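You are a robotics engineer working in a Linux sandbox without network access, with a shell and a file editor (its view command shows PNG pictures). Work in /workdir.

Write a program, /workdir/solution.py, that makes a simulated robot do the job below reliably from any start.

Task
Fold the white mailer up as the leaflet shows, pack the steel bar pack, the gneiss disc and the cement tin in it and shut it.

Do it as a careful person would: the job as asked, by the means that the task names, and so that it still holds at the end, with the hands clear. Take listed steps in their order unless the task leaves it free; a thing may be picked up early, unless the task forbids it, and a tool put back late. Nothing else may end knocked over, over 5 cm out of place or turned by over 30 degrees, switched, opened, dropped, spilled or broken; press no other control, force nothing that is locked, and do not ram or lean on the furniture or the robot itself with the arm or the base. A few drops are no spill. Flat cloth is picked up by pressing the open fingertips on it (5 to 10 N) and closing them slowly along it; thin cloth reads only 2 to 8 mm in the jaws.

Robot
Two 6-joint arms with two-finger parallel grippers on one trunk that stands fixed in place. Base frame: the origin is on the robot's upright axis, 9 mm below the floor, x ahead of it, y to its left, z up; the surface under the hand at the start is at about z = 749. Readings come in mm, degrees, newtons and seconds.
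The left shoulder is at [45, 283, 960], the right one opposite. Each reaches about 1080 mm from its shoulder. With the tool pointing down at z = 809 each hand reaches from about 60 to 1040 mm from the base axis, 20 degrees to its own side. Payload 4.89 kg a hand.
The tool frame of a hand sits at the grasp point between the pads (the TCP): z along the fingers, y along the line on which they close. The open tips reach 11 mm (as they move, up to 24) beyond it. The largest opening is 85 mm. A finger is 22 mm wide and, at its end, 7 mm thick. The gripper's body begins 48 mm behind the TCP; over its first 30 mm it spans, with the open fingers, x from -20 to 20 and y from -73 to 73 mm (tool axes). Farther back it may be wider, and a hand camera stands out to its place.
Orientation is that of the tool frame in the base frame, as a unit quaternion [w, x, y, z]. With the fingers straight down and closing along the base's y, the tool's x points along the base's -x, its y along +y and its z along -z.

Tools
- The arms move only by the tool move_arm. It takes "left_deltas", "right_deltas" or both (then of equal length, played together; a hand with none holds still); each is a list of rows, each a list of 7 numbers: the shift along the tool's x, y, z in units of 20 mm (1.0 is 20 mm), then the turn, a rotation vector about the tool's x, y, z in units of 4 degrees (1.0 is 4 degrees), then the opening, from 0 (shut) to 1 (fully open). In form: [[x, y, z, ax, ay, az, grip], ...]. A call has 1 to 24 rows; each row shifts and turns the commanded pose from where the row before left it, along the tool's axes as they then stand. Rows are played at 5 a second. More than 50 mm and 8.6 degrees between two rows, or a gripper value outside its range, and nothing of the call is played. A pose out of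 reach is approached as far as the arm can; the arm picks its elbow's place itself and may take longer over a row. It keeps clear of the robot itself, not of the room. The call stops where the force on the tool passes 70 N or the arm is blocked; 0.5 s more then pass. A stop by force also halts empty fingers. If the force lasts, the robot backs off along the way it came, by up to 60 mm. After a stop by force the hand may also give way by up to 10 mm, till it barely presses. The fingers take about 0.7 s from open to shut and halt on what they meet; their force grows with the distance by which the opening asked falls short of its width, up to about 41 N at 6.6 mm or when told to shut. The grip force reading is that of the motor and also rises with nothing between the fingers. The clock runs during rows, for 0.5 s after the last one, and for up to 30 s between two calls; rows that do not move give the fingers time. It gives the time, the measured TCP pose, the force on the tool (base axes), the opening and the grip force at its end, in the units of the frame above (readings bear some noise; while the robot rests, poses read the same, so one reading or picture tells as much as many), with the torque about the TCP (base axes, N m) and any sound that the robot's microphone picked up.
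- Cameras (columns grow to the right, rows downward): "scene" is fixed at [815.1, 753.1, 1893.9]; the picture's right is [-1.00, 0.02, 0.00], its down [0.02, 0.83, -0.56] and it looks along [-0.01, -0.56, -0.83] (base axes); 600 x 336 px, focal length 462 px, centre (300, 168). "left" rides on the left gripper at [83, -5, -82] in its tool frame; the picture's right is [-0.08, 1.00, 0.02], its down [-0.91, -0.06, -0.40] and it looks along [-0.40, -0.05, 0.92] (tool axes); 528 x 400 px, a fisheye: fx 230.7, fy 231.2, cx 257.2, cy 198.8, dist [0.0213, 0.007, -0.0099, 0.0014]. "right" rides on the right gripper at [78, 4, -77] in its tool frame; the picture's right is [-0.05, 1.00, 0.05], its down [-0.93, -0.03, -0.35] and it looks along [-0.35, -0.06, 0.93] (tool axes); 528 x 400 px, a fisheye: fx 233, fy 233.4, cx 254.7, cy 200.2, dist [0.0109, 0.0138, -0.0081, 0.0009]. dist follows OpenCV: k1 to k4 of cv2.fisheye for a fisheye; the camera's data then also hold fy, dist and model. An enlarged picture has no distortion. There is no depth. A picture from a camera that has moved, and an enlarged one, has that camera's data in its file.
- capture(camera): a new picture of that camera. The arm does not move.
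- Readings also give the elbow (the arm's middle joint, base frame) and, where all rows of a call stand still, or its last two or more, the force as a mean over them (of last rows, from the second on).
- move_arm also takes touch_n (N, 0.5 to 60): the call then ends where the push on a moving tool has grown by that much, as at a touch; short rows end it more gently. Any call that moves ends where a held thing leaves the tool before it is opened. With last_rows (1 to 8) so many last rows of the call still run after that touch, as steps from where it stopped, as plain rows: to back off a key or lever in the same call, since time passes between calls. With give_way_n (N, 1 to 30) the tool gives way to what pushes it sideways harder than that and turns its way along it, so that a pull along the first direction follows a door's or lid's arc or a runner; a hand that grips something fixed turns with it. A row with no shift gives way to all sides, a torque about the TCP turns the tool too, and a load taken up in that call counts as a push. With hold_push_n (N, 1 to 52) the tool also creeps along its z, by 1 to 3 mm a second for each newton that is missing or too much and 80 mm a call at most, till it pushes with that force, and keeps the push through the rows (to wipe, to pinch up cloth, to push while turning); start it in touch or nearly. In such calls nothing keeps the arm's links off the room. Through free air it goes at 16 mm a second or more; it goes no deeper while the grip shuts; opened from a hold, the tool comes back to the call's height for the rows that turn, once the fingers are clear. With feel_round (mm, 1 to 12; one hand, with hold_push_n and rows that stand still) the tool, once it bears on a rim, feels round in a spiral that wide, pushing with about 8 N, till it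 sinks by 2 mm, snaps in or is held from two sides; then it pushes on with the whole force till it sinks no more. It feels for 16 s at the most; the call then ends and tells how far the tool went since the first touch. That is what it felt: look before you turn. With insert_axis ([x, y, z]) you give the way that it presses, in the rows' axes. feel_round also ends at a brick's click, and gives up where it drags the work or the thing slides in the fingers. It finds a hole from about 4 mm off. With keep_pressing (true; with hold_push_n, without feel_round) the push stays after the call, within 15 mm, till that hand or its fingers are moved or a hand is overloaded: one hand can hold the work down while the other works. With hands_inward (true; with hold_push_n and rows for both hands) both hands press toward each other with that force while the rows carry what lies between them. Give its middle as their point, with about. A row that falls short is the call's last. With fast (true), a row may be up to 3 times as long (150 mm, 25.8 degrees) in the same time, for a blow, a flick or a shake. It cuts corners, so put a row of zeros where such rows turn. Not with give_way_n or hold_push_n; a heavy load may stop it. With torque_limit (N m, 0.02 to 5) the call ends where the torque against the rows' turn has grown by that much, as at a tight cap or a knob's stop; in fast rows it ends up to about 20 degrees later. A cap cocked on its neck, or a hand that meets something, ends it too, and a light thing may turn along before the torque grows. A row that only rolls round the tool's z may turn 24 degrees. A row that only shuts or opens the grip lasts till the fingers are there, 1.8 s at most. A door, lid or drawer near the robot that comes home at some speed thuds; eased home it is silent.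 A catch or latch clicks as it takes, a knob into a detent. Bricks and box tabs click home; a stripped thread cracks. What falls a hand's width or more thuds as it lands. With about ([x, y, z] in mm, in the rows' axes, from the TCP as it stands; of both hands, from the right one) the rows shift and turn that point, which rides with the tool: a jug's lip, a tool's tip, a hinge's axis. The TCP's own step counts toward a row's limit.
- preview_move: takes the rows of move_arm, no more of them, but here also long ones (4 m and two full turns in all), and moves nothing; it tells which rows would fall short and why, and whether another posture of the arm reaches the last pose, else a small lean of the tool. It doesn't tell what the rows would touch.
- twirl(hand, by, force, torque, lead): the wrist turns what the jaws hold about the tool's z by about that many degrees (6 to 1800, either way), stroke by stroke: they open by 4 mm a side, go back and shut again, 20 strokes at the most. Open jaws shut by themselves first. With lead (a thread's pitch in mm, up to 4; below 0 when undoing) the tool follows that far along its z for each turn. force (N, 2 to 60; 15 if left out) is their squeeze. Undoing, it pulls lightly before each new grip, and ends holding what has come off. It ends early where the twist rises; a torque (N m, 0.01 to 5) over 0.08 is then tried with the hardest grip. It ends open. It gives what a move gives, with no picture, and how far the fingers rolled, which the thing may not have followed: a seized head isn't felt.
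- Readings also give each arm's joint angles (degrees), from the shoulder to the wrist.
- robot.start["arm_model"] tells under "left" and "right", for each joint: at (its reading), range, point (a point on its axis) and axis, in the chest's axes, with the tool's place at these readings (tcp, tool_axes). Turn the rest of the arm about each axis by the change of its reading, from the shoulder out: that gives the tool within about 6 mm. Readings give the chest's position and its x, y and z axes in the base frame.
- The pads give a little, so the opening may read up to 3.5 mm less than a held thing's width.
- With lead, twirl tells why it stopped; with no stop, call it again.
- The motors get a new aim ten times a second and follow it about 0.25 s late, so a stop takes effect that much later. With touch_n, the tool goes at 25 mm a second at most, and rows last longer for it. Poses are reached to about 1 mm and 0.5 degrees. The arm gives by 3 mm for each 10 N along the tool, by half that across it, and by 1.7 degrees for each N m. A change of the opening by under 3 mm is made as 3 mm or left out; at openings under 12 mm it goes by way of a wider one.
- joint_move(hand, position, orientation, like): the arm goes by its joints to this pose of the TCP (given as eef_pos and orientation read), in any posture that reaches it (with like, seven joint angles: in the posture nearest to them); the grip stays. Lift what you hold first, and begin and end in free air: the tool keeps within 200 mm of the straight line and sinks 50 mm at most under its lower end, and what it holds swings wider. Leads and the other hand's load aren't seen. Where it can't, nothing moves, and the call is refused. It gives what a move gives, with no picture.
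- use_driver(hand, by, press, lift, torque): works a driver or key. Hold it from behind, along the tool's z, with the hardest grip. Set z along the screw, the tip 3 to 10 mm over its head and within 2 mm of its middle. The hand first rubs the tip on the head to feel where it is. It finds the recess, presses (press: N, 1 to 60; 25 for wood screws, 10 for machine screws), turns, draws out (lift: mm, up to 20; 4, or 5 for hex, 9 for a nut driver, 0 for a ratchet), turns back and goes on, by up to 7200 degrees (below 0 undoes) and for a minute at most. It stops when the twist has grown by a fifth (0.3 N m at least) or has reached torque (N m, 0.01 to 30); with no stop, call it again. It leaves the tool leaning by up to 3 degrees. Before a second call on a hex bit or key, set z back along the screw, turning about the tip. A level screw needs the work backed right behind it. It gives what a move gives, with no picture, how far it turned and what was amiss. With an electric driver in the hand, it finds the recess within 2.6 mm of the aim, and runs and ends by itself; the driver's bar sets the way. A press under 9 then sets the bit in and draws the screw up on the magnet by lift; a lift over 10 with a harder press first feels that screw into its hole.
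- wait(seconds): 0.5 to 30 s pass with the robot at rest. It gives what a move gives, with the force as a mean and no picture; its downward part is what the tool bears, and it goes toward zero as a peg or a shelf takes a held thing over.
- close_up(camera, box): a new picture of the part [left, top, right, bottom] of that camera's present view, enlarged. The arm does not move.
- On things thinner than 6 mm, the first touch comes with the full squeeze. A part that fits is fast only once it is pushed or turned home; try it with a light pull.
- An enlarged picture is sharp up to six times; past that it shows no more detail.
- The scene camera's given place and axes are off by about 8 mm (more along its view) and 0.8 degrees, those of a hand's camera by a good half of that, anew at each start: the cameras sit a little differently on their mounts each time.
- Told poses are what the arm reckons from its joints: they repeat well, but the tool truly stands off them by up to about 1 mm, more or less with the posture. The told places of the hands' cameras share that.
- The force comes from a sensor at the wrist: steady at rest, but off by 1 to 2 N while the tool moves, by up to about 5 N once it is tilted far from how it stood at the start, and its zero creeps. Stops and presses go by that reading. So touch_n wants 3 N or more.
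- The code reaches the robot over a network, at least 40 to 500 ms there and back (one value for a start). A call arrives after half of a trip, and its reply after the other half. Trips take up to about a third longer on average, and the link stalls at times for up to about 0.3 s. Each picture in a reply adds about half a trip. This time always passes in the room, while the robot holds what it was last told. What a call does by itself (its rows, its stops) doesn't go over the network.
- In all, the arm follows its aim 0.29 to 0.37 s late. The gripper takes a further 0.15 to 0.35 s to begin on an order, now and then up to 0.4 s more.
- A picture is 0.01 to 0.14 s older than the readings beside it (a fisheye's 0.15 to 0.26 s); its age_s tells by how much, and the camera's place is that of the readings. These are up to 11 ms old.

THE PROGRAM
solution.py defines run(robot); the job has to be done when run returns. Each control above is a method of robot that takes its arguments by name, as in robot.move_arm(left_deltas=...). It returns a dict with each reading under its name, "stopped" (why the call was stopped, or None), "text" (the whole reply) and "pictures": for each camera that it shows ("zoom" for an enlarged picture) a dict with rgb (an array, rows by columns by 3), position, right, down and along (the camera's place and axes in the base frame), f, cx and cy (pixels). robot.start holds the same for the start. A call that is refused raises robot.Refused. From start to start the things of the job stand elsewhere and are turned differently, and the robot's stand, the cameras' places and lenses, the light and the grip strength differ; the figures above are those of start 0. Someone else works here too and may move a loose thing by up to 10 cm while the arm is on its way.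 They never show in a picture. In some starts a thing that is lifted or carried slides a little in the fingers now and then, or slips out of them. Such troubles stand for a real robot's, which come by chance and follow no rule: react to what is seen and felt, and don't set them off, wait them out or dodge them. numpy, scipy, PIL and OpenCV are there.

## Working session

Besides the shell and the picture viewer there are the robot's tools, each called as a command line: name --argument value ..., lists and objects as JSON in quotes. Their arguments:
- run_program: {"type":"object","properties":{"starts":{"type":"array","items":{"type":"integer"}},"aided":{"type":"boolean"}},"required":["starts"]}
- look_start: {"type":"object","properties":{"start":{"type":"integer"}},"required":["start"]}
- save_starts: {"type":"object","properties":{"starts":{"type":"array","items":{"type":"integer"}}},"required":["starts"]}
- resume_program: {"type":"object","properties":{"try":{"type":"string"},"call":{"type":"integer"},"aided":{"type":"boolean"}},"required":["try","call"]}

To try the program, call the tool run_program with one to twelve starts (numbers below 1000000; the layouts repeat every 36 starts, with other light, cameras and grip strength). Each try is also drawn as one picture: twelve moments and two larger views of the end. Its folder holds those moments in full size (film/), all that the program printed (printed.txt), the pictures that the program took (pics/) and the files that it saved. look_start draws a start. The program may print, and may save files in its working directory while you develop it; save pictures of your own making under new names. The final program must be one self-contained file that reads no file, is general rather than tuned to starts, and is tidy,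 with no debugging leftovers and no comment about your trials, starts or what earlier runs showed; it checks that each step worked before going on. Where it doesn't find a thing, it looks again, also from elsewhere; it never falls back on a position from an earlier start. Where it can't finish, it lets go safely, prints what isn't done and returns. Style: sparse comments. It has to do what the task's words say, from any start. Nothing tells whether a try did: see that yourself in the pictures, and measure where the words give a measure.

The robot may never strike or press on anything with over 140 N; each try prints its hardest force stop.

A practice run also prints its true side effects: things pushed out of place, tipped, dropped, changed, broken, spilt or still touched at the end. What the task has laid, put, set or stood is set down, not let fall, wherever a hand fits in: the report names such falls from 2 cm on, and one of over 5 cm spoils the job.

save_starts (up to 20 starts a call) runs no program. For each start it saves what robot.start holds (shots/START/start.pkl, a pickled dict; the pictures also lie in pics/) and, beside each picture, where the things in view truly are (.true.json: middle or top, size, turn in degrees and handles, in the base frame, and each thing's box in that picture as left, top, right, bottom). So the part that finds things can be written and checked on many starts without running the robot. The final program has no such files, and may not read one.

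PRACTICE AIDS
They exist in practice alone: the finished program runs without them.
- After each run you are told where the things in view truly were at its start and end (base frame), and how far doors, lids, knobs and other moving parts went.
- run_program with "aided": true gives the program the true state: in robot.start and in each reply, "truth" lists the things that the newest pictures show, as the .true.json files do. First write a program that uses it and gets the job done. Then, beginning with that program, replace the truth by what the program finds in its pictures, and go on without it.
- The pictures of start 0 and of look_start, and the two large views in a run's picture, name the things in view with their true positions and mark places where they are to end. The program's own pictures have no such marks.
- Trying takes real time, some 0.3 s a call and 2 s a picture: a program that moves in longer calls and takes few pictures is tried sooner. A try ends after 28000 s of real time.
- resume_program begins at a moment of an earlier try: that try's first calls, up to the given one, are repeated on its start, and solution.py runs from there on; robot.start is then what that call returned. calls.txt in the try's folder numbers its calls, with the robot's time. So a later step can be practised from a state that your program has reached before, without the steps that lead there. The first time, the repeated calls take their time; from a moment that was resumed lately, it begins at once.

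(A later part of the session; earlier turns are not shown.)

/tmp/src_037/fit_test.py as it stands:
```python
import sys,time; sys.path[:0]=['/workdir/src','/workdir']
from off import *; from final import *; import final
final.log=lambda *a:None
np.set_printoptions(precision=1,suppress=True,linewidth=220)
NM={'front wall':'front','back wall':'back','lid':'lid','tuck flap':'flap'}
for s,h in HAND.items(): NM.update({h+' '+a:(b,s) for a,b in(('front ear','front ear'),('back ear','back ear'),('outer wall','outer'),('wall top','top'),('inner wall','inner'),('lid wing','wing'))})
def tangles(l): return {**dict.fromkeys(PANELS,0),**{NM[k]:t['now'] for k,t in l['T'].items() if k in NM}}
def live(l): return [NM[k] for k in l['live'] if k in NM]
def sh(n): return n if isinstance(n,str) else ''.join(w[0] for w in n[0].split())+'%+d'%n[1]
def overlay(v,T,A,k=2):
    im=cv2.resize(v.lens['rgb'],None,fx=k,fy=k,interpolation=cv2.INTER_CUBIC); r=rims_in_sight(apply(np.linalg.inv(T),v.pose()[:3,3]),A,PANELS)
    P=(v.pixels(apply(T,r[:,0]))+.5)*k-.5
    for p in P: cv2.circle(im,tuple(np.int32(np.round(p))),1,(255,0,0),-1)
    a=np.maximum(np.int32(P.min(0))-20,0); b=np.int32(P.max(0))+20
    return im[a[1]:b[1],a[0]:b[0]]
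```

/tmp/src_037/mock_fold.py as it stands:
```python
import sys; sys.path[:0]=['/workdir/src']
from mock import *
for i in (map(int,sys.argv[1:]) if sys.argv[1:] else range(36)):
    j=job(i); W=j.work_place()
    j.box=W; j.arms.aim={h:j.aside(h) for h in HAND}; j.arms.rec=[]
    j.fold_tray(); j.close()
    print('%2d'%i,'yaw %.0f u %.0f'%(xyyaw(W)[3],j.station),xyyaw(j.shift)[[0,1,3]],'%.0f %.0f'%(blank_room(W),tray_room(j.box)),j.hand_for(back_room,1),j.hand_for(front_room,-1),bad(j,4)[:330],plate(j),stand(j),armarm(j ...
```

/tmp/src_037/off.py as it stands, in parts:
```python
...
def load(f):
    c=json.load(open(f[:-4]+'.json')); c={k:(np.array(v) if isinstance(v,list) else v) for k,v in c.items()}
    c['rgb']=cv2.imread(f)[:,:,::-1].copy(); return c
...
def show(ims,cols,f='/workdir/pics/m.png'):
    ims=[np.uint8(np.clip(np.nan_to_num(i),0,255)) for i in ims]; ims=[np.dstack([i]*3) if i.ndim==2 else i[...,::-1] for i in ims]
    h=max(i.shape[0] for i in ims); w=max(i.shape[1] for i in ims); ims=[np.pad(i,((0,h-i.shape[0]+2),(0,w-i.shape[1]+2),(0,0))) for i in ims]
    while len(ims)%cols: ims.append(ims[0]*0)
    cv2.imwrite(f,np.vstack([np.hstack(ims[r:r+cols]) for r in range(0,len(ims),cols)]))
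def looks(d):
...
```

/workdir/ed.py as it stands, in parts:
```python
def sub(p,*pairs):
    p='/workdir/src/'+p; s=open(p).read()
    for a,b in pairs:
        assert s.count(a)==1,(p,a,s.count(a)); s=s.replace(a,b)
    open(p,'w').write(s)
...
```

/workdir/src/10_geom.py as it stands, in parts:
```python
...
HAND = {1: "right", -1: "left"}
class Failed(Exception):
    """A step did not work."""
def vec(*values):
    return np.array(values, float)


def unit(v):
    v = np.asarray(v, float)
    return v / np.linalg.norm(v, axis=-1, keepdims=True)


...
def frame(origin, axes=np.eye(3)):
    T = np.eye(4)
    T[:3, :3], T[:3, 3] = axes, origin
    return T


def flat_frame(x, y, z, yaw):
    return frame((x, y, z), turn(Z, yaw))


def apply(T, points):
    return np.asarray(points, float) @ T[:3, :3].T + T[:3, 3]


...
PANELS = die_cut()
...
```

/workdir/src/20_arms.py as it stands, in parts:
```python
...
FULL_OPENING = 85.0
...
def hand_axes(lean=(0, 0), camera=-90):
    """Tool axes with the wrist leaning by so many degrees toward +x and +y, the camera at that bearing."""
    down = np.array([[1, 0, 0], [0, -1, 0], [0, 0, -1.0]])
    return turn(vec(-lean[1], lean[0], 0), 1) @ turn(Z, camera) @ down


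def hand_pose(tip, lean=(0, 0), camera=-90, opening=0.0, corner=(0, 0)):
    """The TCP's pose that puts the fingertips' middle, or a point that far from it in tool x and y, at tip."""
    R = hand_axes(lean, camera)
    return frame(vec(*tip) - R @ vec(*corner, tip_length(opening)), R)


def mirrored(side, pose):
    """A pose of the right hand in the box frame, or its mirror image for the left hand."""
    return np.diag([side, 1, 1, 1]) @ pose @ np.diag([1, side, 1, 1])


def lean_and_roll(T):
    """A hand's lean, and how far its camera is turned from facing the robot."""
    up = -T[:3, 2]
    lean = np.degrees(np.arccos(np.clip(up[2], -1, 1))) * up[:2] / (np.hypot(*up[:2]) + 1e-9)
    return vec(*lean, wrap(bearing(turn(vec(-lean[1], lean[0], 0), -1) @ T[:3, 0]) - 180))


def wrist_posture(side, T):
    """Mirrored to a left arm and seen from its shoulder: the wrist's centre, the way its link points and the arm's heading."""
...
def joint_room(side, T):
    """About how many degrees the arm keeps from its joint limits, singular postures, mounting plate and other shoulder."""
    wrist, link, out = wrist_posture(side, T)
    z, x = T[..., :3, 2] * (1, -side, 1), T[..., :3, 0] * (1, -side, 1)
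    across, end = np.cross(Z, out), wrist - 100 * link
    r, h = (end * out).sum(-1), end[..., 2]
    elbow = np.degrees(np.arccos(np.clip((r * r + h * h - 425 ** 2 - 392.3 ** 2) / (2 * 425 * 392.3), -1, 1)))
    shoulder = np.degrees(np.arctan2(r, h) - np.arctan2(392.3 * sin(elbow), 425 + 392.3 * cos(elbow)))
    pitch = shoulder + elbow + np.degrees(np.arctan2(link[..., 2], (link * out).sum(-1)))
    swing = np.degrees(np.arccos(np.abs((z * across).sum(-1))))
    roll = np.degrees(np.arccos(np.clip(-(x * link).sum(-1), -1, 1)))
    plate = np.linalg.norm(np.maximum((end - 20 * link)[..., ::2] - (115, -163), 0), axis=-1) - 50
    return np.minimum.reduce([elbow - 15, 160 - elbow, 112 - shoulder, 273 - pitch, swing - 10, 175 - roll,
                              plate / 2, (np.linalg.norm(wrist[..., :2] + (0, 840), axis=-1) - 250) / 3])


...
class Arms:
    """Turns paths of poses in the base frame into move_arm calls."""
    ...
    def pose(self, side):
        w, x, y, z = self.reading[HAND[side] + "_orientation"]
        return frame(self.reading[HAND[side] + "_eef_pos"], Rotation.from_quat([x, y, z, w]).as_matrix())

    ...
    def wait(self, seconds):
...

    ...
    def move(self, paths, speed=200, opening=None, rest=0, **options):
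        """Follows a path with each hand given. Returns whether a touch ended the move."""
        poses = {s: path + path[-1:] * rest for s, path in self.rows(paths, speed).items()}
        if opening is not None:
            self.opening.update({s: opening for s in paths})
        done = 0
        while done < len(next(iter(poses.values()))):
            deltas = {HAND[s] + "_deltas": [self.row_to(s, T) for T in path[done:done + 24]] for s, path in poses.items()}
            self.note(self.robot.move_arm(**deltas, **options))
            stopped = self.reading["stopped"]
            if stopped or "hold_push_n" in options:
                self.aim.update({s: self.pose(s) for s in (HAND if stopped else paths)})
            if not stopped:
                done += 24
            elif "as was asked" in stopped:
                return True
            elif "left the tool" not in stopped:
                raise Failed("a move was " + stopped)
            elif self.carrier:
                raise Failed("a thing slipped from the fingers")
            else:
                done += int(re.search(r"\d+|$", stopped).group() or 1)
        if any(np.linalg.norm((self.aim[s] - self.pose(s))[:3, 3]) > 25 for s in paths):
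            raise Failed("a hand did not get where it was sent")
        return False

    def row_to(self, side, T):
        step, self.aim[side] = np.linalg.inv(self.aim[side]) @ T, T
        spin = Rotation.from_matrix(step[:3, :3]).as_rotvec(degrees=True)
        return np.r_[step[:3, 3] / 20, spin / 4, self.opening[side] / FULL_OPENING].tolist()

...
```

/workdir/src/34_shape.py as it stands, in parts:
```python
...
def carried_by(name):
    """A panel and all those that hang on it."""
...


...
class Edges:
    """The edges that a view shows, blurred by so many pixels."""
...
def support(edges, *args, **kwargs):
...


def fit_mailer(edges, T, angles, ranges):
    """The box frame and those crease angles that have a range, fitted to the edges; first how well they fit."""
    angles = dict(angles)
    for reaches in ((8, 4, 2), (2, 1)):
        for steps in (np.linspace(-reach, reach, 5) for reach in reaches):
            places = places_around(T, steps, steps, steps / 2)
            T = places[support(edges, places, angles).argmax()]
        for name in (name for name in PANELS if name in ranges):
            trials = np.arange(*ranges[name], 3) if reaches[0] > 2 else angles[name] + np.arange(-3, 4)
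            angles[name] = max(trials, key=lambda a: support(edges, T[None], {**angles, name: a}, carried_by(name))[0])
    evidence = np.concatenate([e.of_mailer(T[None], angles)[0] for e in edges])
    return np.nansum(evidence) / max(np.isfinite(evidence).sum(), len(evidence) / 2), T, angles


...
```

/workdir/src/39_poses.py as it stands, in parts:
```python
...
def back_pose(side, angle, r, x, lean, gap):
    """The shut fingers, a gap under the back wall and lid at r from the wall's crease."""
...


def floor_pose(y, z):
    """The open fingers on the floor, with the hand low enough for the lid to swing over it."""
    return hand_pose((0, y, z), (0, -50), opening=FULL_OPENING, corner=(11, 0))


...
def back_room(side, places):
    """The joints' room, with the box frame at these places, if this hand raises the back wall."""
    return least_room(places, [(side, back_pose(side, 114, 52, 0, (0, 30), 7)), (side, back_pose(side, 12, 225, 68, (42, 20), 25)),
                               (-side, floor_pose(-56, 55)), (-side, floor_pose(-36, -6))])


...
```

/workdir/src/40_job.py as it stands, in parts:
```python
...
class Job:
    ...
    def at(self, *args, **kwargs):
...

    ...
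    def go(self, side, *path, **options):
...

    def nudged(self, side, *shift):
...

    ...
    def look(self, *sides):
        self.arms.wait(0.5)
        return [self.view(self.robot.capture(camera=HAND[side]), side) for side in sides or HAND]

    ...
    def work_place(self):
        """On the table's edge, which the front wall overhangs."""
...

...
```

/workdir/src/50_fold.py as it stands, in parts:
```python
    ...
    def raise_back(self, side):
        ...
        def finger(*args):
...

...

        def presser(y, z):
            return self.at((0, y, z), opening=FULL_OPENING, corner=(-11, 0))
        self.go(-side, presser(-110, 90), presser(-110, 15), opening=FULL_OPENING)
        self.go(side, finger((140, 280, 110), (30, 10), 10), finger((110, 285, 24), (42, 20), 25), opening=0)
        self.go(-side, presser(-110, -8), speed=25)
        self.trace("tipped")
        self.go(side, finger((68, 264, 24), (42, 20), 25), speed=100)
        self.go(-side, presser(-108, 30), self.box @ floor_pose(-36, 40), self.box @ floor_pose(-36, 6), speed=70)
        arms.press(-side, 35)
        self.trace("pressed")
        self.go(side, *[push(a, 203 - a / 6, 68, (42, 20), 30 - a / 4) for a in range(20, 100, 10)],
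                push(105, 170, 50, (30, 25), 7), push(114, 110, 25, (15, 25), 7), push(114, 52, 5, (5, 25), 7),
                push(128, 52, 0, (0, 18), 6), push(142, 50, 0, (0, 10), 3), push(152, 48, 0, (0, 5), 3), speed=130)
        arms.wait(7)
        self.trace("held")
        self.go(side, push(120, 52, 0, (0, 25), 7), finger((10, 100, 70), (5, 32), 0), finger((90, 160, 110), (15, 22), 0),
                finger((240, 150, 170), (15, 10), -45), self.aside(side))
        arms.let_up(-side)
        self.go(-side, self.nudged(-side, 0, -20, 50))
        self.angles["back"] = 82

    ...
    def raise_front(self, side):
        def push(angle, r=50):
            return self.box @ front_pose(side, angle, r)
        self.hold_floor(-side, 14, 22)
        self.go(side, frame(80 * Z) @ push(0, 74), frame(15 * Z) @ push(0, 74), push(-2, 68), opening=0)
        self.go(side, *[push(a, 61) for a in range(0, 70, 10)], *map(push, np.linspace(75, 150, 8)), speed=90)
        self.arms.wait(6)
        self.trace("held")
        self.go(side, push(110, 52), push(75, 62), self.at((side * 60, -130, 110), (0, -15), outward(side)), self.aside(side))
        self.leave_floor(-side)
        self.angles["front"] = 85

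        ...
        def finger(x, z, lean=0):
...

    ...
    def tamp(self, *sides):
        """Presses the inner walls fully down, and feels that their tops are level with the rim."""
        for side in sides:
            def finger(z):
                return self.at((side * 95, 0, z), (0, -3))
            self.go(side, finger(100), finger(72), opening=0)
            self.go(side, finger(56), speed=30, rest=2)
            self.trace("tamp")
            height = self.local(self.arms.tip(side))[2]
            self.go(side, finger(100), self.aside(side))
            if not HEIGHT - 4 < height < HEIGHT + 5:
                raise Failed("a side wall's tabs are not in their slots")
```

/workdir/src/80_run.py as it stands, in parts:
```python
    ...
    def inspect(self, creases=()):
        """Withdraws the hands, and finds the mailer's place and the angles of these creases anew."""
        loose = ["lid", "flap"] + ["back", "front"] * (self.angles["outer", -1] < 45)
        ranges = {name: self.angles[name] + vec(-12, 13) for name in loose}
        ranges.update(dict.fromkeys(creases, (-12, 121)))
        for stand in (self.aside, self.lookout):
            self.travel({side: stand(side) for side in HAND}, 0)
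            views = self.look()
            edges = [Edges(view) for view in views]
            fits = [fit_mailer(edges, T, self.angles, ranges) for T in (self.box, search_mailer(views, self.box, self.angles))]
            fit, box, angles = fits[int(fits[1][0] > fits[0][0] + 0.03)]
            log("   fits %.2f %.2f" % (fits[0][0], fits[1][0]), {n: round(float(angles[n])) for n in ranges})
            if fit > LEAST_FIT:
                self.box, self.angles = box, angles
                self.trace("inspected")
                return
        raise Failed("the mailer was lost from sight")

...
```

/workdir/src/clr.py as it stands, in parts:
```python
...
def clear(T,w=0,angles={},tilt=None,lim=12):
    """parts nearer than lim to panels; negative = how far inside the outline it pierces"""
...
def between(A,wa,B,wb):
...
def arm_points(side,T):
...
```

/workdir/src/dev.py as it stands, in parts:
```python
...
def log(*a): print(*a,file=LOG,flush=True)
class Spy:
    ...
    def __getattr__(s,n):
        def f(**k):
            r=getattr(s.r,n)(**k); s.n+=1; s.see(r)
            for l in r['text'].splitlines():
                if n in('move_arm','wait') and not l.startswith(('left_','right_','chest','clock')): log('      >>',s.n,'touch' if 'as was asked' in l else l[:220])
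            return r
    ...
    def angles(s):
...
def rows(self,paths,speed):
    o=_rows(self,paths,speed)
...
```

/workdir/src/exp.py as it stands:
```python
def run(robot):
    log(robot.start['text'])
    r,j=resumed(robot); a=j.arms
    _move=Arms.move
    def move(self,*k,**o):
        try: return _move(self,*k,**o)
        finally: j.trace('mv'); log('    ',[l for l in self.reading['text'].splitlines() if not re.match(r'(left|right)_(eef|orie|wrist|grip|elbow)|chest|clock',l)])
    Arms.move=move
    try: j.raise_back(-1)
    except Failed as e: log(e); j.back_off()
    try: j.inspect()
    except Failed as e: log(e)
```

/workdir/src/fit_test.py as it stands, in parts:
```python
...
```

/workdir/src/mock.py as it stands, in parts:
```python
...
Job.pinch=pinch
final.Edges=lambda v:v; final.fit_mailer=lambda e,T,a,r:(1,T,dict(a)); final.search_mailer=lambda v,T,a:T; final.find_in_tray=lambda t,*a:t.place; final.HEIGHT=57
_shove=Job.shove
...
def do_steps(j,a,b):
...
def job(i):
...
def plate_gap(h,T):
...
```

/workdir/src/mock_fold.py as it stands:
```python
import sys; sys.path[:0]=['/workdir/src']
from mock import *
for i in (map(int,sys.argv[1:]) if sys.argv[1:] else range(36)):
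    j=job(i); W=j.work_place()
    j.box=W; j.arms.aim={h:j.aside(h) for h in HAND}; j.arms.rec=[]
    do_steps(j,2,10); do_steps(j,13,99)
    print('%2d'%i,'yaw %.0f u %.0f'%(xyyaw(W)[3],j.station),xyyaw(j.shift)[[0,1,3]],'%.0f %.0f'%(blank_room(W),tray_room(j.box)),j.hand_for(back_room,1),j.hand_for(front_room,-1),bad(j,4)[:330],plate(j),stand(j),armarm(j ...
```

```bash
cd /workdir
cat > /tmp/t1.py <<'EOF'
import sys; sys.path[:0]=['/workdir/src']
from fit_test import *
ims=[]
for run in('040_start1','040_start14','040_start35'):
    L=[l for l in looks(run) if l['tag']=='inspect'][1]
    A={**dict.fromkeys(PANELS,0.),'back':82,'front':86}
    E=[Edges(v) for v in L['V']]; T=L['true']
    for e in(0,-5,-10):
        for s in HAND: A['front ear',s]=e; A['back ear',s]=-7
        print(run,e,np.array([support(E,T[None],{**A,'front':a},carried_by('front'))[0] for a in range(-12,121,6)]).round().astype(int))
    print(' own',np.array([support(E,T[None],{**A,'front':a},['front'])[0] for a in range(-12,121,6)]).round().astype(int))
    if run.endswith('t1'): ims+=[overlay(v,T,A) for v in L['V']]+[overlay(v,T,{**A,'front':51,('front ear',1):0,('front ear',-1):0}) for v in L['V']]
print(np.arange(-12,121,6))
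show(ims,2)
EOF
python3 /tmp/t1.py
```

```text
040_start1 0 [ -65  -70  -99  -99  -99  -83  -64  -41  -57  -31   53  136  -14    2   54   31   50   41  -80  -93 -110 -120 -130]
040_start1 -5 [ -65  -72  -99  -98  -96  -80  -62  -41  -58  -35   47  149   -2  -14   34   37  110   46  -82  -91 -105 -116 -126]
040_start1 -10 [ -56  -63  -91  -91  -91  -78  -61  -41  -60  -40   29  155   30  -16   22   19  118  109  -65  -77  -93 -104 -122]
 own [-27 -30 -52 -50 -49 -36 -18  -5 -28  -4  47 115   9   8  35  14  57  63 -50 -55 -67 -67 -68]
040_start14 0 [ -67  -69  -96  -93  -75  -63  -58  -24  -18  -13   83  147  -45   32   87   53   82    7  -90 -100 -116 -127 -134]
040_start14 -5 [ -65  -70  -98  -95  -78  -65  -57  -29  -27  -20   80  162  -40   10   73   68  134   10  -94  -96 -110 -119 -126]
040_start14 -10 [ -58  -61  -94  -93  -74  -65  -55  -27  -35  -30   52  153  -16    1   57   49  165   61  -78  -88 -102 -114 -127]
 own [-30 -30 -55 -52 -36 -26 -21   7  -2   0  64 121 -24  24  57  32  94  35 -56 -60 -69 -71 -71]
040_start35 0 [ -71  -75 -116 -115 -116 -108  -87  -58  -47   -2   92   62  -42    3   72   69  163  -30  -80  -84 -106 -118 -126]
040_start35 -5 [ -69  -71 -113 -113 -113 -104  -86  -58  -46   -1  110   82  -26  -14   61   75  244   12  -60  -65  -88 -106 -121]
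040_start35 -10 [ -62  -65 -105 -111 -111 -102  -86  -60  -48  -10   89   84  -24   -8   25   43  192   42  -52  -54  -71  -82 -102]
 own [-43 -43 -78 -78 -79 -73 -61 -46 -32   1  82  68 -15   9  34  25 140   1 -47 -49 -64 -66 -70]
[-12  -6   0   6  12  18  24  30  36  42  48  54  60  66  72  78  84  90  96 102 108 114 120]
```

View /workdir/pics/m.png

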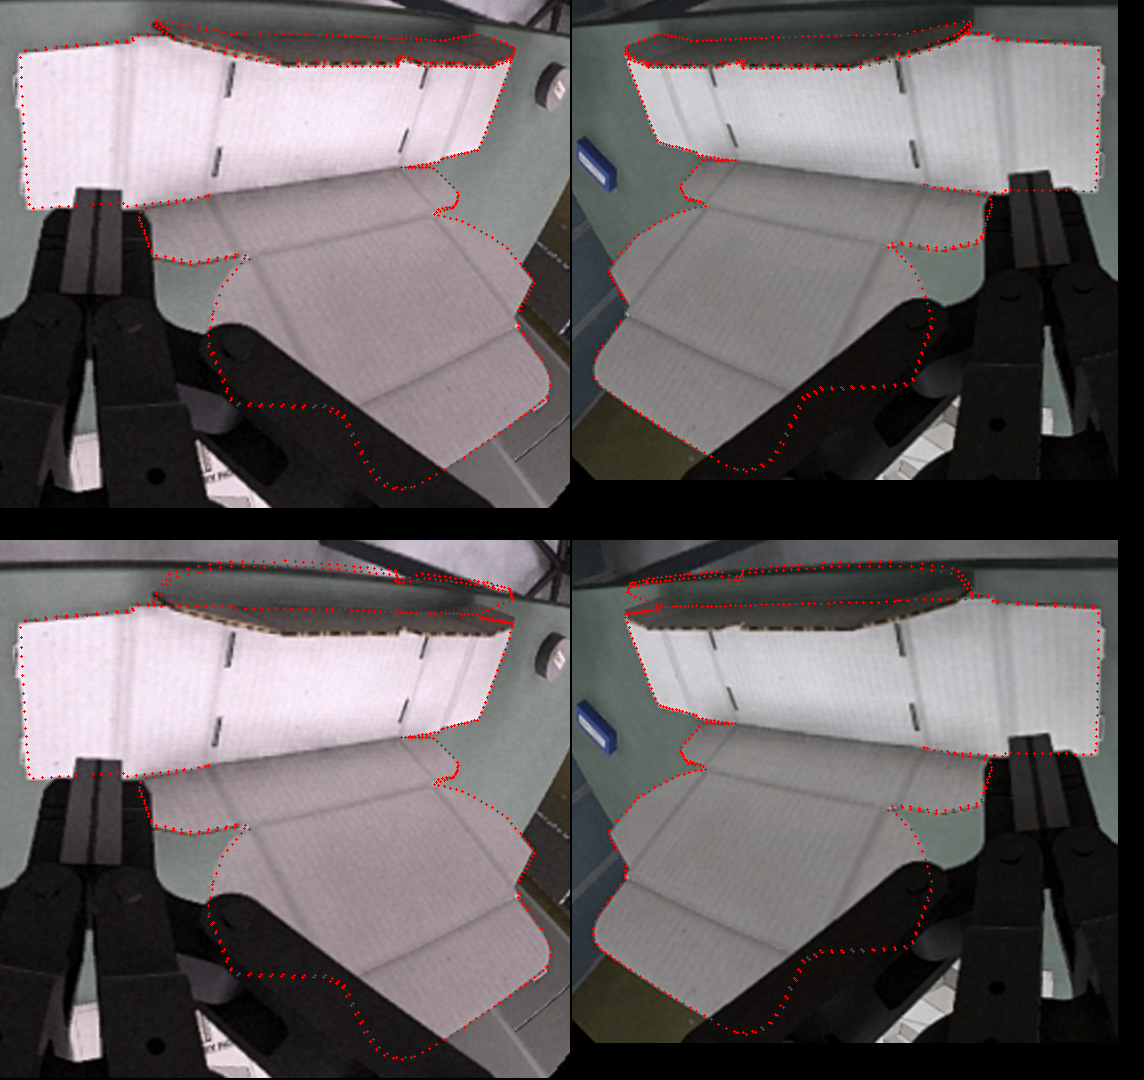

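```bash
cd /workdir && python3 - <<'EOF'
import sys; sys.path.insert(0,'/workdir')
from ed import *
sub('34_shape.py',('''    angles = dict(angles)
    for reaches''','''    expected, angles = angles, dict(angles)

    def merit(name, angle):
        score = support(edges, T[None], {**angles, name: angle}, carried_by(name))[0]
        return max(score, score * 2) if abs(angle - expected[name]) < 16 else score
    for reaches'''),
("key=lambda a: support(edges, T[None], {**angles, name: a}, carried_by(name))[0])","key=partial(merit, name))"))
sub('50_fold.py',('self.angles["back"] = 82','self.angles.update({"back": 82, ("back ear", 1): -5, ("back ear", -1): -5})'),
('self.angles["front"] = 85','self.angles.update({"front": 85, ("front ear", 1): -9, ("front ear", -1): -9})'),
("self.box @ floor_pose(-36, 40), self.box @ floor_pose(-36, 6), speed=70)","*[self.box @ floor_pose(-side, z) for z in (32, 6)], speed=70)"),
("        self.go(-side, self.nudged(-side, 0, -20, 50))\n","        self.go(-side, self.nudged(-side, -side * 40, -10, 45))\n"),
("return self.at((side * 95, 0, z), (0, -3))","return self.at((side * 100, 0, z), (0, -3))"),
("self.go(side, finger(56), speed=30, rest=2)","self.go(side, finger(53), speed=15, touch_n=20)"))
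sub('39_poses.py',('''def floor_pose(y, z):''','''def floor_pose(side, z):'''),
("    return hand_pose((0, y, z), (0, -50), opening=FULL_OPENING, corner=(11, 0))","    return flat_frame(0, -40, z, side * 8) @ hand_pose((0, 0, 0), (0, -50), opening=FULL_OPENING, corner=(11, 0))"),
("(-side, floor_pose(-56, 55)), (-side, floor_pose(-36, -6))","(-side, floor_pose(-side, 35)), (-side, floor_pose(-side, -6))"))
sub('80_run.py',('''loose = ["lid", "flap"] + ["back", "front"] * (self.angles["outer", -1] < 45)''','''loose = ["lid", "flap"] if self.angles["outer", -1] > 45 else carried_by("front") + carried_by("back")'''))
sub('20_arms.py',("axis=-1) - 250) / 3]","axis=-1) - 272) / 3]"))
between('20_arms.py','''            stopped = self.reading["stopped"]''','''    def row_to(''','''            stopped = self.reading["stopped"] or "out of reach" * ("out of reach" in self.reading["text"])
            if stopped or "hold_push_n" in options:
                self.aim.update({s: self.pose(s) for s in (HAND if self.reading["stopped"] else paths)})
            if not stopped:
                done += 24
            elif "as was asked" in stopped:
                return True
            elif "left the tool" not in stopped:
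                raise Failed("a move was " + stopped)
            elif self.carrier:
                raise Failed("a thing slipped from the fingers")
            else:
                done += int(re.search(r"\\d+|$", stopped).group() or 1)
        return False

    def come_to_rest(self):
        """In free air: lets the hands settle, and corrects any drift of the aims from the robot's own."""
        self.wait(0.5)
        for s in HAND:
            if np.linalg.norm((self.aim[s] - self.pose(s))[:3, 3]) > 1.8:
                self.aim[s] = frame(self.pose(s)[:3, 3], self.aim[s][:3, :3])

''')
sub('40_job.py',("        self.arms.wait(0.5)\n","        self.arms.come_to_rest()\n"))
sub('dev.py',("'chest','clock')): log","'chest','clock')) and 'joints allow' not in l: log"),
("ONLY=()","""_ctr=Arms.come_to_rest
def ctr(self):
    old=dict(self.aim); _ctr(self)
    for h in HAND:
        d=np.linalg.inv(old[h])@self.pose(h); a=np.linalg.norm(Rotation.from_matrix(d[:3,:3]).as_rotvec(degrees=True))
        if np.linalg.norm(d[:3,3])>1.8 or a>.5: log('      ~~ drift',HAND[h],d[:3,3],'%.2f'%a)
Arms.come_to_rest=ctr
ONLY=()"""))
EOF
cp src/exp_full.py src/exp.py; ./build.sh && (timeout 550 python3 src/mock_fold.py 2 7 15 27 28 > /tmp/mf1.txt 2>&1 & timeout 550 python3 src/mock_fold.py 29 30 35 14 12 1 > /tmp/mf2.txt 2>&1; wait; cat /tmp/mf1.txt /tmp/mf2.txt | cut -c1-330)
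cat > /tmp/t2.py <<'EOF'
import sys; sys.path[:0]=['/workdir/src']
from clr import *
for T in (hand_pose((0,-36,3),(0,-50),opening=85,corner=(11,0)),floor_pose(1,3)):
    for a in (135,140,144): print(a,clear(T,85,{'back':a},lim=25))
EOF
python3 /tmp/t2.py
```

```text
Traceback (most recent call last):
  File "/workdir/src/mock_fold.py", line 6, in <module>
    do_steps(j,2,10); do_steps(j,13,99)
    ~~~~~~~~^^^^^^^^
  File "/workdir/src/mock.py", line 33, in do_steps
    for n,f in list(j.steps())[a:b]: f()
                                     ~^^
  File "/workdir/final.py", line 1549, in tamp
    raise Failed("a side wall's tabs are not in their slots")
final.Failed: a side wall's tabs are not in their slots
Traceback (most recent call last):
  File "/workdir/src/mock_fold.py", line 6, in <module>
    do_steps(j,2,10); do_steps(j,13,99)
    ~~~~~~~~^^^^^^^^
  File "/workdir/src/mock.py", line 33, in do_steps
    for n,f in list(j.steps())[a:b]: f()
                                     ~^^
  File "/workdir/final.py", line 1549, in tamp
    raise Failed("a side wall's tabs are not in their slots")
final.Failed: a side wall's tabs are not in their slots
135 pad+1/floor -25, pad+1/front 16, bak+1/floor 7, bak+1/front 20, link+1/floor 22, link+1/front 19, pad-1/floor 0, pad-1/front 16, bak-1/floor 7, bak-1/front 20, link-1/floor 22, link-1/front 19, body/lid 22, body/flap 23, conn/lid 9, conn/flap 10, cam/table -19, cam/front 7
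140 pad+1/floor -25, pad+1/front 16, bak+1/floor 7, bak+1/front 20, link+1/floor 22, link+1/front 19, pad-1/floor 0, pad-1/front 16, bak-1/floor 7, bak-1/front 20, link-1/floor 22, link-1/front 19, body/lid 7, body/flap 7, conn/lid -15, conn/flap -25, cam/table -19, cam/front 7
144 pad+1/floor -25, pad+1/front 16, bak+1/floor 7, bak+1/front 20, link+1/floor 22, link+1/front 19, link+1/lid 18, link+1/flap 25, pad-1/floor 0, pad-1/front 16, bak-1/floor 7, bak-1/front 20, link-1/floor 22, link-1/front 19, link-1/lid 18, link-1/flap 25, body/lid -15, body/flap -26, conn/lid -15, conn/flap 1, cam/table -19, cam/front 7
135 pad+1/floor -16, pad+1/front 9, bak+1/floor 7, bak+1/front 12, link+1/front 19, pad-1/floor 0, pad-1/front 18, bak-1/floor 7, bak-1/front 22, link-1/floor 20, link-1/front 19, body/lid 24, conn/lid 10, conn/flap 11, cam/table -19, cam/front 8
140 pad+1/floor -16, pad+1/front 9, bak+1/floor 7, bak+1/front 12, link+1/front 19, pad-1/floor 0, pad-1/front 18, bak-1/floor 7, bak-1/front 22, link-1/floor 20, link-1/front 19, link-1/lid 25, body/lid 9, body/flap 9, conn/lid -13, conn/flap -28, cam/table -19, cam/front 8
144 pad+1/floor -16, pad+1/front 9, bak+1/floor 7, bak+1/front 12, link+1/front 19, link+1/lid 20, link+1/flap 24, pad-1/floor 0, pad-1/front 18, bak-1/floor 7, bak-1/front 22, link-1/floor 20, link-1/front 19, link-1/lid 14, link-1/flap 24, link-1/wing+1 23, body/lid -13, body/flap -27, conn/lid -13, conn/flap -28, cam/table -19, cam/front 8
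```

```bash
cd /workdir && sed -i 's/final.HEIGHT=57/final.HEIGHT=54/' src/mock.py && (timeout 550 python3 src/mock_fold.py 2 7 15 27 28 > /tmp/mf1.txt 2>&1 & timeout 550 python3 src/mock_fold.py 29 30 35 14 12 1 > /tmp/mf2.txt 2>&1; wait; cat /tmp/mf1.txt /tmp/mf2.txt | cut -c1-430)
```

```text
 2 yaw -98 u -360 [0. 9. 5.] 3 19 -1 1    
 7 yaw -97 u -285 [ 0. 19.  5.] 3 19 -1 1    
15 yaw -103 u -355 [0. 0. 0.] 11 18 -1 1    raise_bac:1400/w3-upper 16
27 yaw -101 u -340 [ 0. 18. 10.] -1 15 -1 1    
28 yaw -97 u -290 [ 0. 29.  5.] 2 17 -1 1    
29 yaw -100 u -205 [ 0. 69.  5.] 3 16 -1 1 fold_ears:1441l/near 3 fold_ears:1442l/near 3 raise_fro:1427r.hand/plate -1 raise_fro:1428r.hand/plate 12 raise_bac:1397r.hand/plate 16  
30 yaw -105 u -320 [0. 0. 0.] 12 18 -1 1    raise_bac:1400/w3-upper 8 raise_bac:1396/w3-upper 18 raise_bac:1397/w3-upper 20
35 yaw -99 u -290 [-20.  18.  10.] -2 15 -1 1 raise_bac:1400r/other 3 raise_bac:1401r/other 3 raise_bac:1410r/other 3 raise_bac:1400r/plate 4 raise_bac:1401r/plate 4 raise_bac:1400r.w2/plate 18 raise_bac:1401r.w2/plate 18  
14 yaw -144 u -470 [-10.  27.  15.] 6 15 1 -1    
12 yaw -140 u -475 [ 0. 27. 15.] 16 21 1 -1    
 1 yaw -135 u -605 [ 0. 27. 15.] 22 18 1 -1    
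```

```bash
cd /workdir && cat > /tmp/t3.py <<'EOF'
import sys; sys.path[:0]=['/workdir/src']
from mock import *
s=pickle.load(open('/workdir/runs/040_start29/state_2.pkl','rb')); B=s['box']; np.set_printoptions(precision=1)
def pairs(A,L):
    P=clr.arm_points(1,B@A); Q=clr.arm_points(-1,B@L)
    return sorted((np.linalg.norm(np.linspace(a,b,30)[:,None]-np.linspace(c,d,30),axis=-1).min().round()-r-q,n,m) for n,(a,b,r) in P.items() for m,(c,d,q) in Q.items())[:3]
aside=hand_pose((-220,-70,170),(-15,0)); under=mirrored(-1,hand_pose((68,264,24),(42,20),25))
for tag,tip,L in(('limit aside',(0,-37,47),aside),('limit aside2',(0,-37,47),hand_pose((-225,-71,189),(-15,0))),('ok aside',(0,-28,11),aside),('ok under',(0,-29,48),under),('fail under',(-4,-32,48),under),('ok pushed',(0,-28,11),back_pose(-1,152,48,0,(0,5),3)),('ok pushed',(0,-28,11),back_pose(-1,114,52,5,(5,25),7))):
    A=hand_pose(tip,(0,-50),opening=85); w=wrist_posture(1,B@A)[0]
    print(tag,[(float(d),a,b) for d,a,b in pairs(A,L)],w,np.linalg.norm(w[:2]+(0,840)),room_parts(1,B@A))
EOF
python3 /tmp/t3.py
```

```text
limit aside [(37.0, 'w3', 'upper'), (45.0, 'w2', 'upper'), (121.0, 'w1', 'upper')] [ 119.4 -592.4   -9.6] 274.8553702226562 [ 90.6  54.4  67.4 106.3  32.1 106.7  34.7   1. ]
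limit aside2 [(37.0, 'w3', 'upper'), (45.0, 'w2', 'upper'), (122.0, 'w1', 'upper')] [ 119.4 -592.4   -9.6] 274.8553702226562 [ 90.6  54.4  67.4 106.3  32.1 106.7  34.7   1. ]
ok aside [(45.0, 'w3', 'upper'), (57.0, 'w2', 'upper'), (132.0, 'w1', 'upper')] [ 128.3 -590.9  -45.6] 280.1905586258866 [ 89.7  55.3  62.7 101.7  32.3 107.9  15.8   2.7]
ok under [(37.0, 'w3', 'upper'), (50.0, 'w2', 'upper'), (121.0, 'w1', 'upper')] [ 127.3 -591.1   -8.6] 279.5884808636763 [ 90.5  54.5  67.3 105.6  32.3 107.8  34.4   2.5]
fail under [(32.0, 'w3', 'upper'), (46.0, 'w2', 'upper'), (117.0, 'w1', 'upper')] [ 125.  -595.5   -8.6] 274.5884843639122 [ 89.8  55.2  67.1 106.5  32.2 107.2  34.8   0.9]
ok pushed [(105.0, 'w1', 'w3'), (109.0, 'w3', 'upper'), (111.0, 'wb', 'w3')] [ 128.3 -590.9  -45.6] 280.1905586258866 [ 89.7  55.3  62.7 101.7  32.3 107.9  15.8   2.7]
ok pushed [(94.0, 'w3', 'upper'), (112.0, 'w2', 'upper'), (157.0, 'w1', 'upper')] [ 128.3 -590.9  -45.6] 280.1905586258866 [ 89.7  55.3  62.7 101.7  32.3 107.9  15.8   2.7]
```

```bash
cd /workdir && python3 - <<'EOF'
import sys; sys.path.insert(0,'/workdir')
from ed import *
sub('39_poses.py',('def floor_pose(side, z):','def floor_pose(z):'),("flat_frame(0, -40, z, side * 8) @ hand_pose((0, 0, 0), (0, -50)","hand_pose((0, -36, z), (0, -50)"),("floor_pose(-side, 35)","floor_pose(35)"),("floor_pose(-side, -6)","floor_pose(-6)"))
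sub('50_fold.py',("*[self.box @ floor_pose(-side, z) for z in (32, 6)]","self.box @ floor_pose(32), self.box @ floor_pose(6)"))
EOF
./build.sh; cat > /tmp/t4.py <<'EOF'
import sys; sys.path[:0]=['/workdir/src']
from mock import *
rng=np.random.default_rng(0); S=[]
for i in (2,7,15,27,29,30,35,1):
    j=job(i); j.station+=50*(i!=29); j.box=j.work_place(); j.arms.aim={h:j.aside(h) for h in HAND}; j.arms.rec=[]; do_steps(j,2,6)
    for k in range(24):
        fn=('raise_back','raise_back','raise_front','fold_ears')[k%4]
        R=[r for r in j.arms.rec if r[0]==fn]; r=R[rng.integers(4,7) if fn=='raise_back' else rng.integers(len(R))]; n=rng.integers(len(r[2][1])); P={h:r[2][h][n] for h in HAND}
        h=1 if k%4<2 and i!=1 else rng.choice([1,-1])
        d=unit(vec(-rng.uniform(0,1),h*rng.uniform(0,1),rng.uniform(-.3,.4)))
        S.append(np.r_[h,d,P[1][:3,3],lean_and_roll(P[1]),P[-1][:3,3],lean_and_roll(P[-1])].round(2).tolist())
open('/workdir/src/exp.py','w').write('S=%r\n'%S+'''
def run(robot):
    a=Arms(robot); a0=dict(a.aim); out=[]
    for s in S:
        h=int(s[0]); P={g:frame(k[:3],hand_axes(k[3:5],k[5]+180)) for g,k in((1,s[4:10]),(-1,s[10:]))}
        a.aim=dict(a0); R=a.rows({g:[frame(90*Z)@P[g],P[g]] for g in HAND},200)
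        R={g:[R[g][i] for i in np.linspace(0,len(R[g])-1,8).round().astype(int)] for g in HAND}
        for g in HAND: R[g].append(frame(250*vec(*s[1:4])*(g==h))@P[g])
        a.opening={1:0,-1:0}
        out.append((s,robot.preview_move(**{HAND[g]+'_deltas':[a.row_to(g,T) for T in R[g]] for g in HAND})['text']))
    pickle.dump(out,open('prev.pkl','wb')); print(out[0][1]); print(out[2][1])
''')
EOF
python3 /tmp/t4.py && ./build.sh
```

```text
(no output)
```

run_program --starts '[29]' --aided true

```text
start 29: the program ran to its end; ended at 11 s after 192 calls; force stops 0; side effects: none; picture: runs/042_start29/film.png
truly, at the start (base frame, mm): white mailer middle [484.0, 442.0, 742.0], turned -88.0 degrees; steel bar pack middle [631.0, 138.0, 749.0], turned -9.0 degrees; white mailer inside top [488.0, 442.0, 744.0], turned -88.0 degrees; gneiss disc middle [763.0, 745.0, 750.0], turned -28.0 degrees; cement tin middle [628.0, 262.0, 750.0], turned -35.0 degrees; white mailer left inner wall middle [476.0, 646.0, 742.0], turned to 0.0 degrees (shut 90.0, open 0.0); white mailer left wall top middle [478.0, 612.0, 742.0], turned to 0.0 degrees (shut 90.0, open 0.0); white mailer left front ear middle [388.0, 566.0, 742.0], turned to -0.0 degrees (shut 90.0, open 0.0); white mailer left outer wall middle [479.0, 577.0, 742.0], turned to 0.0 degrees (shut 90.0, open 0.0); white mailer left back ear middle [571.0, 573.0, 742.0], turned to 0.0 degrees (shut 90.0, open 0.0); white mailer front wall middle [392.0, 439.0, 742.0], turned to 0.0 degrees (shut 90.0, open 0.0); white mailer back wall middle [577.0, 446.0, 742.0], turned to -0.0 degrees (shut 90.0, open 0.0); white mailer left lid wing middle [665.0, 565.0, 742.0], turned to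 0.0 degrees (shut 90.0, open 0.0); white mailer right inner wall middle [492.0, 238.0, 742.0], turned to 0.0 degrees (shut 90.0, open 0.0); white mailer right wall top middle [491.0, 273.0, 742.0], turned to 0.0 degrees (shut 90.0, open 0.0); white mailer right outer wall middle [490.0, 307.0, 742.0], turned to 0.0 degrees (shut 90.0, open 0.0)
truly, at the end (base frame, mm): white mailer middle [484.0, 442.0, 742.0], turned -88.0 degrees; steel bar pack middle [631.0, 138.0, 749.0], turned -9.0 degrees; white mailer inside top [488.0, 442.0, 744.0], turned -88.0 degrees; gneiss disc middle [763.0, 745.0, 750.0], turned -28.0 degrees; cement tin middle [628.0, 262.0, 750.0], turned -35.0 degrees; white mailer left inner wall middle [476.0, 646.0, 742.0], turned to 0.0 degrees (shut 90.0, open 0.0); white mailer left wall top middle [478.0, 612.0, 742.0], turned to 0.0 degrees (shut 90.0, open 0.0); white mailer left front ear middle [388.0, 566.0, 742.0], turned to -0.0 degrees (shut 90.0, open 0.0); white mailer left outer wall middle [479.0, 577.0, 742.0], turned to 0.0 degrees (shut 90.0, open 0.0); white mailer left back ear middle [571.0, 573.0, 742.0], turned to 0.0 degrees (shut 90.0, open 0.0); white mailer front wall middle [392.0, 439.0, 742.0], turned to 0.0 degrees (shut 90.0, open 0.0); white mailer back wall middle [577.0, 446.0, 742.0], turned to -0.0 degrees (shut 90.0, open 0.0); white mailer left lid wing middle [665.0, 565.0, 742.0], turned to 0.0 degrees (shut 90.0, open 0.0); white mailer right inner wall middle [492.0, 238.0, 742.0], turned to 0.0 degrees (shut 90.0, open 0.0); white mailer right wall top middle [491.0, 273.0, 742.0], turned to 0.0 degrees (shut 90.0, open 0.0); white mailer right outer wall middle [490.0, 307.0, 742.0], turned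 to 0.0 degrees (shut 90.0, open 0.0)
truly, parts that move: white mailer left inner wall turns from 90 (shut) to 0 (open) degrees: 0 at the start, 0 to 0 on the way, 0 at the end; white mailer left wall top turns from 90 (shut) to 0 (open) degrees: 0 at the start, 0 to 0 on the way, 0 at the end; white mailer left front ear turns from 90 (shut) to 0 (open) degrees: -0 at the start, -0 to -0 on the way, -0 at the end; white mailer left outer wall turns from 90 (shut) to 0 (open) degrees: 0 at the start, 0 to 0 on the way, 0 at the end; white mailer left back ear turns from 90 (shut) to 0 (open) degrees: 0 at the start, 0 to 0 on the way, 0 at the end; white mailer front wall turns from 90 (shut) to 0 (open) degrees: 0 at the start, 0 to 0 on the way, 0 at the end; white mailer back wall turns from 90 (shut) to 0 (open) degrees: -0 at the start, -0 to -0 on the way, -0 at the end; white mailer left lid wing turns from 90 (shut) to 0 (open) degrees: 0 at the start, 0 to 0 on the way, 0 at the end
right hand would fall short: row 9 (row 9: the arm would meet the robot's body; short by 208.0 mm and 0.0 degrees; no clear posture reaches the last pose from here)
every row is in reach
```

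```bash
cd /workdir && cat > /tmp/t5.py <<'EOF'
import sys; sys.path[:0]=['/workdir/src']
from mock import *
import collections
D=pickle.load(open('/workdir/runs/042_start29/prev.pkl','rb'))
def caps(h,T):
    c=clr.arm_points(h,T); c.pop('wb'); c['grip']=(apply(T,(0,0,-60)),apply(T,(0,0,-140)),42); c['cam']=(apply(T,(83,0,-82)),apply(T,(50,0,-110)),20); return c
def pairs(P):
    A=caps(1,P[1]); B=caps(-1,P[-1])
    return sorted((float(np.linalg.norm(np.linspace(a,b,30)[:,None]-np.linspace(c,d,30),axis=-1).min().round()-r-q),n,m) for n,(a,b,r) in A.items() for m,(c,d,q) in B.items())
G=collections.defaultdict(list)
for s,t in D:
    h=int(s[0]); P={g:frame(k[:3],hand_axes(k[3:5],k[5]+180)) for g,k in((1,s[4:10]),(-1,s[10:]))}
    m=re.search(r'(\w+) hand would fall short: rows? [^(]*\(row (\d+): ([^;]*); short by ([\d.]+)',t)
    if not m: continue
    if m[2]!='9' or m[1]!=HAND[h]: G['early '+m[3]].append((m[1][0],m[2],pairs(P)[0][0],round(min(plate_gap(g,P[g])[0] for g in HAND)))); continue
    P[h]=frame((250-float(m[4]))*vec(*s[1:4]))@P[h]
    w=wrist_posture(h,P[h])[0]
    if 'other arm' in m[3]: p=pairs(P)[0]; G['arm %s-%s'%p[1:]].append((p[0],round(np.linalg.norm(w[:2]+(0,840))),*[round(x) for x in w[::2]]))
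    elif 'body' in m[3]: p=plate_gap(h,P[h]); G['body '+p[1]].append((round(p[0]),round(room_parts(h,P[h])[6]*2)))
    else: G[m[3]].append(round(joint_room(h,P[h])))
for k in sorted(G): print(k,str(sorted(G[k])).replace(' ','').replace('.0',''))
EOF
python3 /tmp/t5.py
```

```text
arm grip-cam [(-33,602,311,45),(-31,560,276,74),(-31,608,389,39),(-15,582,326,54),(12,609,395,-6)]
arm grip-grip [(-81,597,185,14),(-71,598,367,90),(-68,586,240,90),(-61,621,283,97),(-33,666,389,105),(-23,585,292,44),(-2,478,414,95),(16,539,195,7)]
arm grip-upper [(5,243,68,163),(35,276,16,201)]
arm grip-w2 [(-1,543,337,8),(12,575,342,-7),(15,281,132,116)]
arm grip-w3 [(-10,538,258,-30),(0,599,254,-28)]
arm w1-upper [(22,149,122,33)]
arm w2-elbow [(48,436,331,170)]
arm w3-grip [(28,811,609,188)]
arm w3-upper [(-4,291,189,74),(-4,306,211,92),(-3,259,134,51),(-3,293,179,110),(-2,280,162,99),(-1,243,62,102),(-1,247,191,-17),(-1,283,180,59),(0,230,101,66),(0,342,236,67),(2,292,175,56),(3,282,187,2),(3,293,215,45),(3,312,215,66),(4,341,263,94),(5,266,151,-19),(7,247,68,71),(12,252,144,-42),(16,256,29,126),(18,248,133,-53),(18,266,84,54),(18,276,144,12),(19,281,122,-3),(20,266,150,-16),(23,259,56,85),(24,246,133,-58),(24,281,119,0),(27,215,155,-9),(27,267,135,-26),(27,268,132,-36),(27,275,136,-8),(27,283,114,1),(30,201,83,-9),(30,264,143,-34),(31,241,110,-76),(31,251,131,-52),(31,254,112,-63),(31,279,99,17),(32,256,130,-48),(32,271,131,-23),(32,279,115,-3),(33,244,121,-62),(33,263,104,-54),(34,197,121,-25),(34,265,124,-17),(35,207,137,-35),(35,230,82,-24),(35,239,119,-60),(35,247,125,17),(35,259,102,-38),(35,264,92,-42),(35,269,121,-28),(36,248,80,-70),(36,260,102,-48),(36,267,74,-37),(36,267,81,-36),(36,279,106,-9),(37,231,75,-52),(37,237,71,-37),(37,255,105,-51),(37,264,101,-43),(37,265,89,-17),(37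,273,63,-18),(37,273,85,-27),(38,239,110,-53),(38,256,92,-52),(38,264,112,-43),(38,272,67,12)]
body hand [(-23,68),(-19,120),(-7,89),(-6,88),(-4,169),(-3,42),(-2,24),(-2,35),(-1,80),(-1,195),(1,100),(2,101),(9,108),(9,109),(10,114),(22,133),(31,154),(34,188),(85,238),(86,240)]
body w2 [(-5,-15),(0,-10),(1,-9),(3,-7),(8,-2)]
body w3 [(-8,-5),(-7,-6),(-7,12)]
```

```bash
cd /workdir && cat >> /tmp/t5.py <<'EOF'
print('-----')
S=[]
for s,t in D:
    h=int(s[0]); P={g:frame(k[:3],hand_axes(k[3:5],k[5]+180)) for g,k in((1,s[4:10]),(-1,s[10:]))}
    m=re.search(r'(\w+) hand would fall short: rows? [^(]*\(row (\d+): ([^;]*); short by ([\d.]+)',t)
    if not m or m[2]!='9' or m[1]!=HAND[h] or 'other arm' not in m[3] or float(m[4])>247: continue
    P[h]=frame((250-float(m[4]))*vec(*s[1:4]))@P[h]
    if pairs(P)[0][1:]==('w3','upper'): S.append((caps(1,P[1]),caps(-1,P[-1]),P[1][:3,2]))
def sd(a,b,c,d): return np.linalg.norm(np.linspace(a,b,40)[:,None]-np.linspace(c,d,120),axis=-1).min()
def res(p):
    o=[]
    for A,B,z in S:
        wr=A['w2'][1]; link=unit(wr-A['w2'][0]); root,E,_=B['upper']; inw=unit(root-vec(60,420,960))
        o.append(min(sd(wr-p[0]*z,wr+200*z,root+p[1]*inw,root-50*inw)-p[2],sd(wr-p[0]*z,wr+200*z,root+p[3]*inw,E+p[3]*inw)-p[4]))
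    return np.array(o)
f=least_squares(res,[40,10,110,0,100],loss='soft_l1',diff_step=.02,x_scale=10); print(f.x,np.sort(f.fun))
EOF
python3 /tmp/t5.py | sed -n '/-----/,$p'
```

```text
-----
[ 46.  16. 106.  -0.  98.] [-31. -23. -21. -20. -18. -16. -15. -15. -14. -14. -14. -13. -13. -12. -10.  -9.  -9.  -8.  -8.  -8.  -7.  -7.  -6.  -6.  -5.  -5.  -4.  -4.  -3.  -2.  -1.  -1.  -0.  -0.   0.   1.   1.   1.   2.   2.   2.   3.   3.
   4.   4.   4.   4.   5.   6.   6.   6.   7.   8.   8.   8.   9.   9.   9.  10.  10.  10.  12.  12.  13.  16.  17.  19.  20.]
```

```bash
cd /workdir && sed -e 's/^    P\[h\]=frame((250-float(m\[4\]))\*vec(\*s\[1:4\]))@P\[h\]/&; P[-h]=A0[-h]/' -e 's/^import collections/import collections; A0=MArms(start(29)).aim/' /tmp/t5.py > /tmp/t6.py && python3 /tmp/t6.py | cut -c1-700 | grep -v "^body"
```

```text
arm cam-upper [(70,306,211,92),(83,341,263,94),(161,436,331,170),(229,478,414,95)]
arm cam-w3 [(38,560,276,74),(53,621,283,97),(64,585,292,44),(68,586,240,90),(139,538,258,-30),(142,539,195,7),(153,599,254,-28),(164,597,185,14)]
arm grip-upper [(40,243,62,102),(48,247,68,71),(50,256,29,126)]
arm grip-w2 [(42,811,609,188)]
arm grip-w3 [(-20,598,367,90),(1,666,389,105),(16,608,389,39),(35,582,326,54),(60,602,311,45),(60,609,395,-6),(70,543,337,8),(75,575,342,-7)]
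arm w2-upper [(7,201,83,-9),(20,230,101,66),(63,293,179,110),(88,276,16,201),(92,273,63,-18)]
arm w3-upper [(-84,149,122,33),(-25,215,155,-9),(-20,197,121,-25),(-20,207,137,-35),(4,247,191,-17),(28,247,125,17),(29,252,144,-42),(33,246,133,-58),(33,248,133,-53),(34,239,119,-60),(35,243,68,163),(37,239,110,-53),(37,259,134,51),(39,251,131,-52),(39,266,151,-19),(40,230,82,-24),(40,244,121,-62),(43,266,150,-16),(44,256,130,-48),(44,264,143,-34),(44,282,187,2),(47,241,110,-76),(49,267,135,-26),(49,280,162,99),(50,231,75,-52),(52,265,124,-17),(53,276,144,12),(54,254,112,-63),(54,268,132,-36),(54,283,180,59),(55,237,71,-37),(56,255,105,-51),(57,271,131,-23),(57,275,136,-8),(58,281,132,116),(59,269,121,-28),(59,293,215,45),(60,259,102,-38),(60,264,112,-43),(60,292,175,56),(61,291,189,74),(63
-----
[-52. -50. 217.   7. 111.] [-117.  -77.  -51.  -50.  -32.  -30.  -26.  -22.  -22.  -19.  -15.  -15.  -15.  -13.  -12.  -11.   -8.   -8.   -6.   -6.   -6.   -6.   -5.   -4.   -2.   -2.   -2.   -2.   -1.    0.    0.    0.    0.    0.    1.    1.
    1.    2.    3.    3.    4.    4.    4.    4.    5.    5.    5.    6.    6.    6.    6.    7.    8.    9.   10.   11.   12.   13.   13.   13.   15.   56.]
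```

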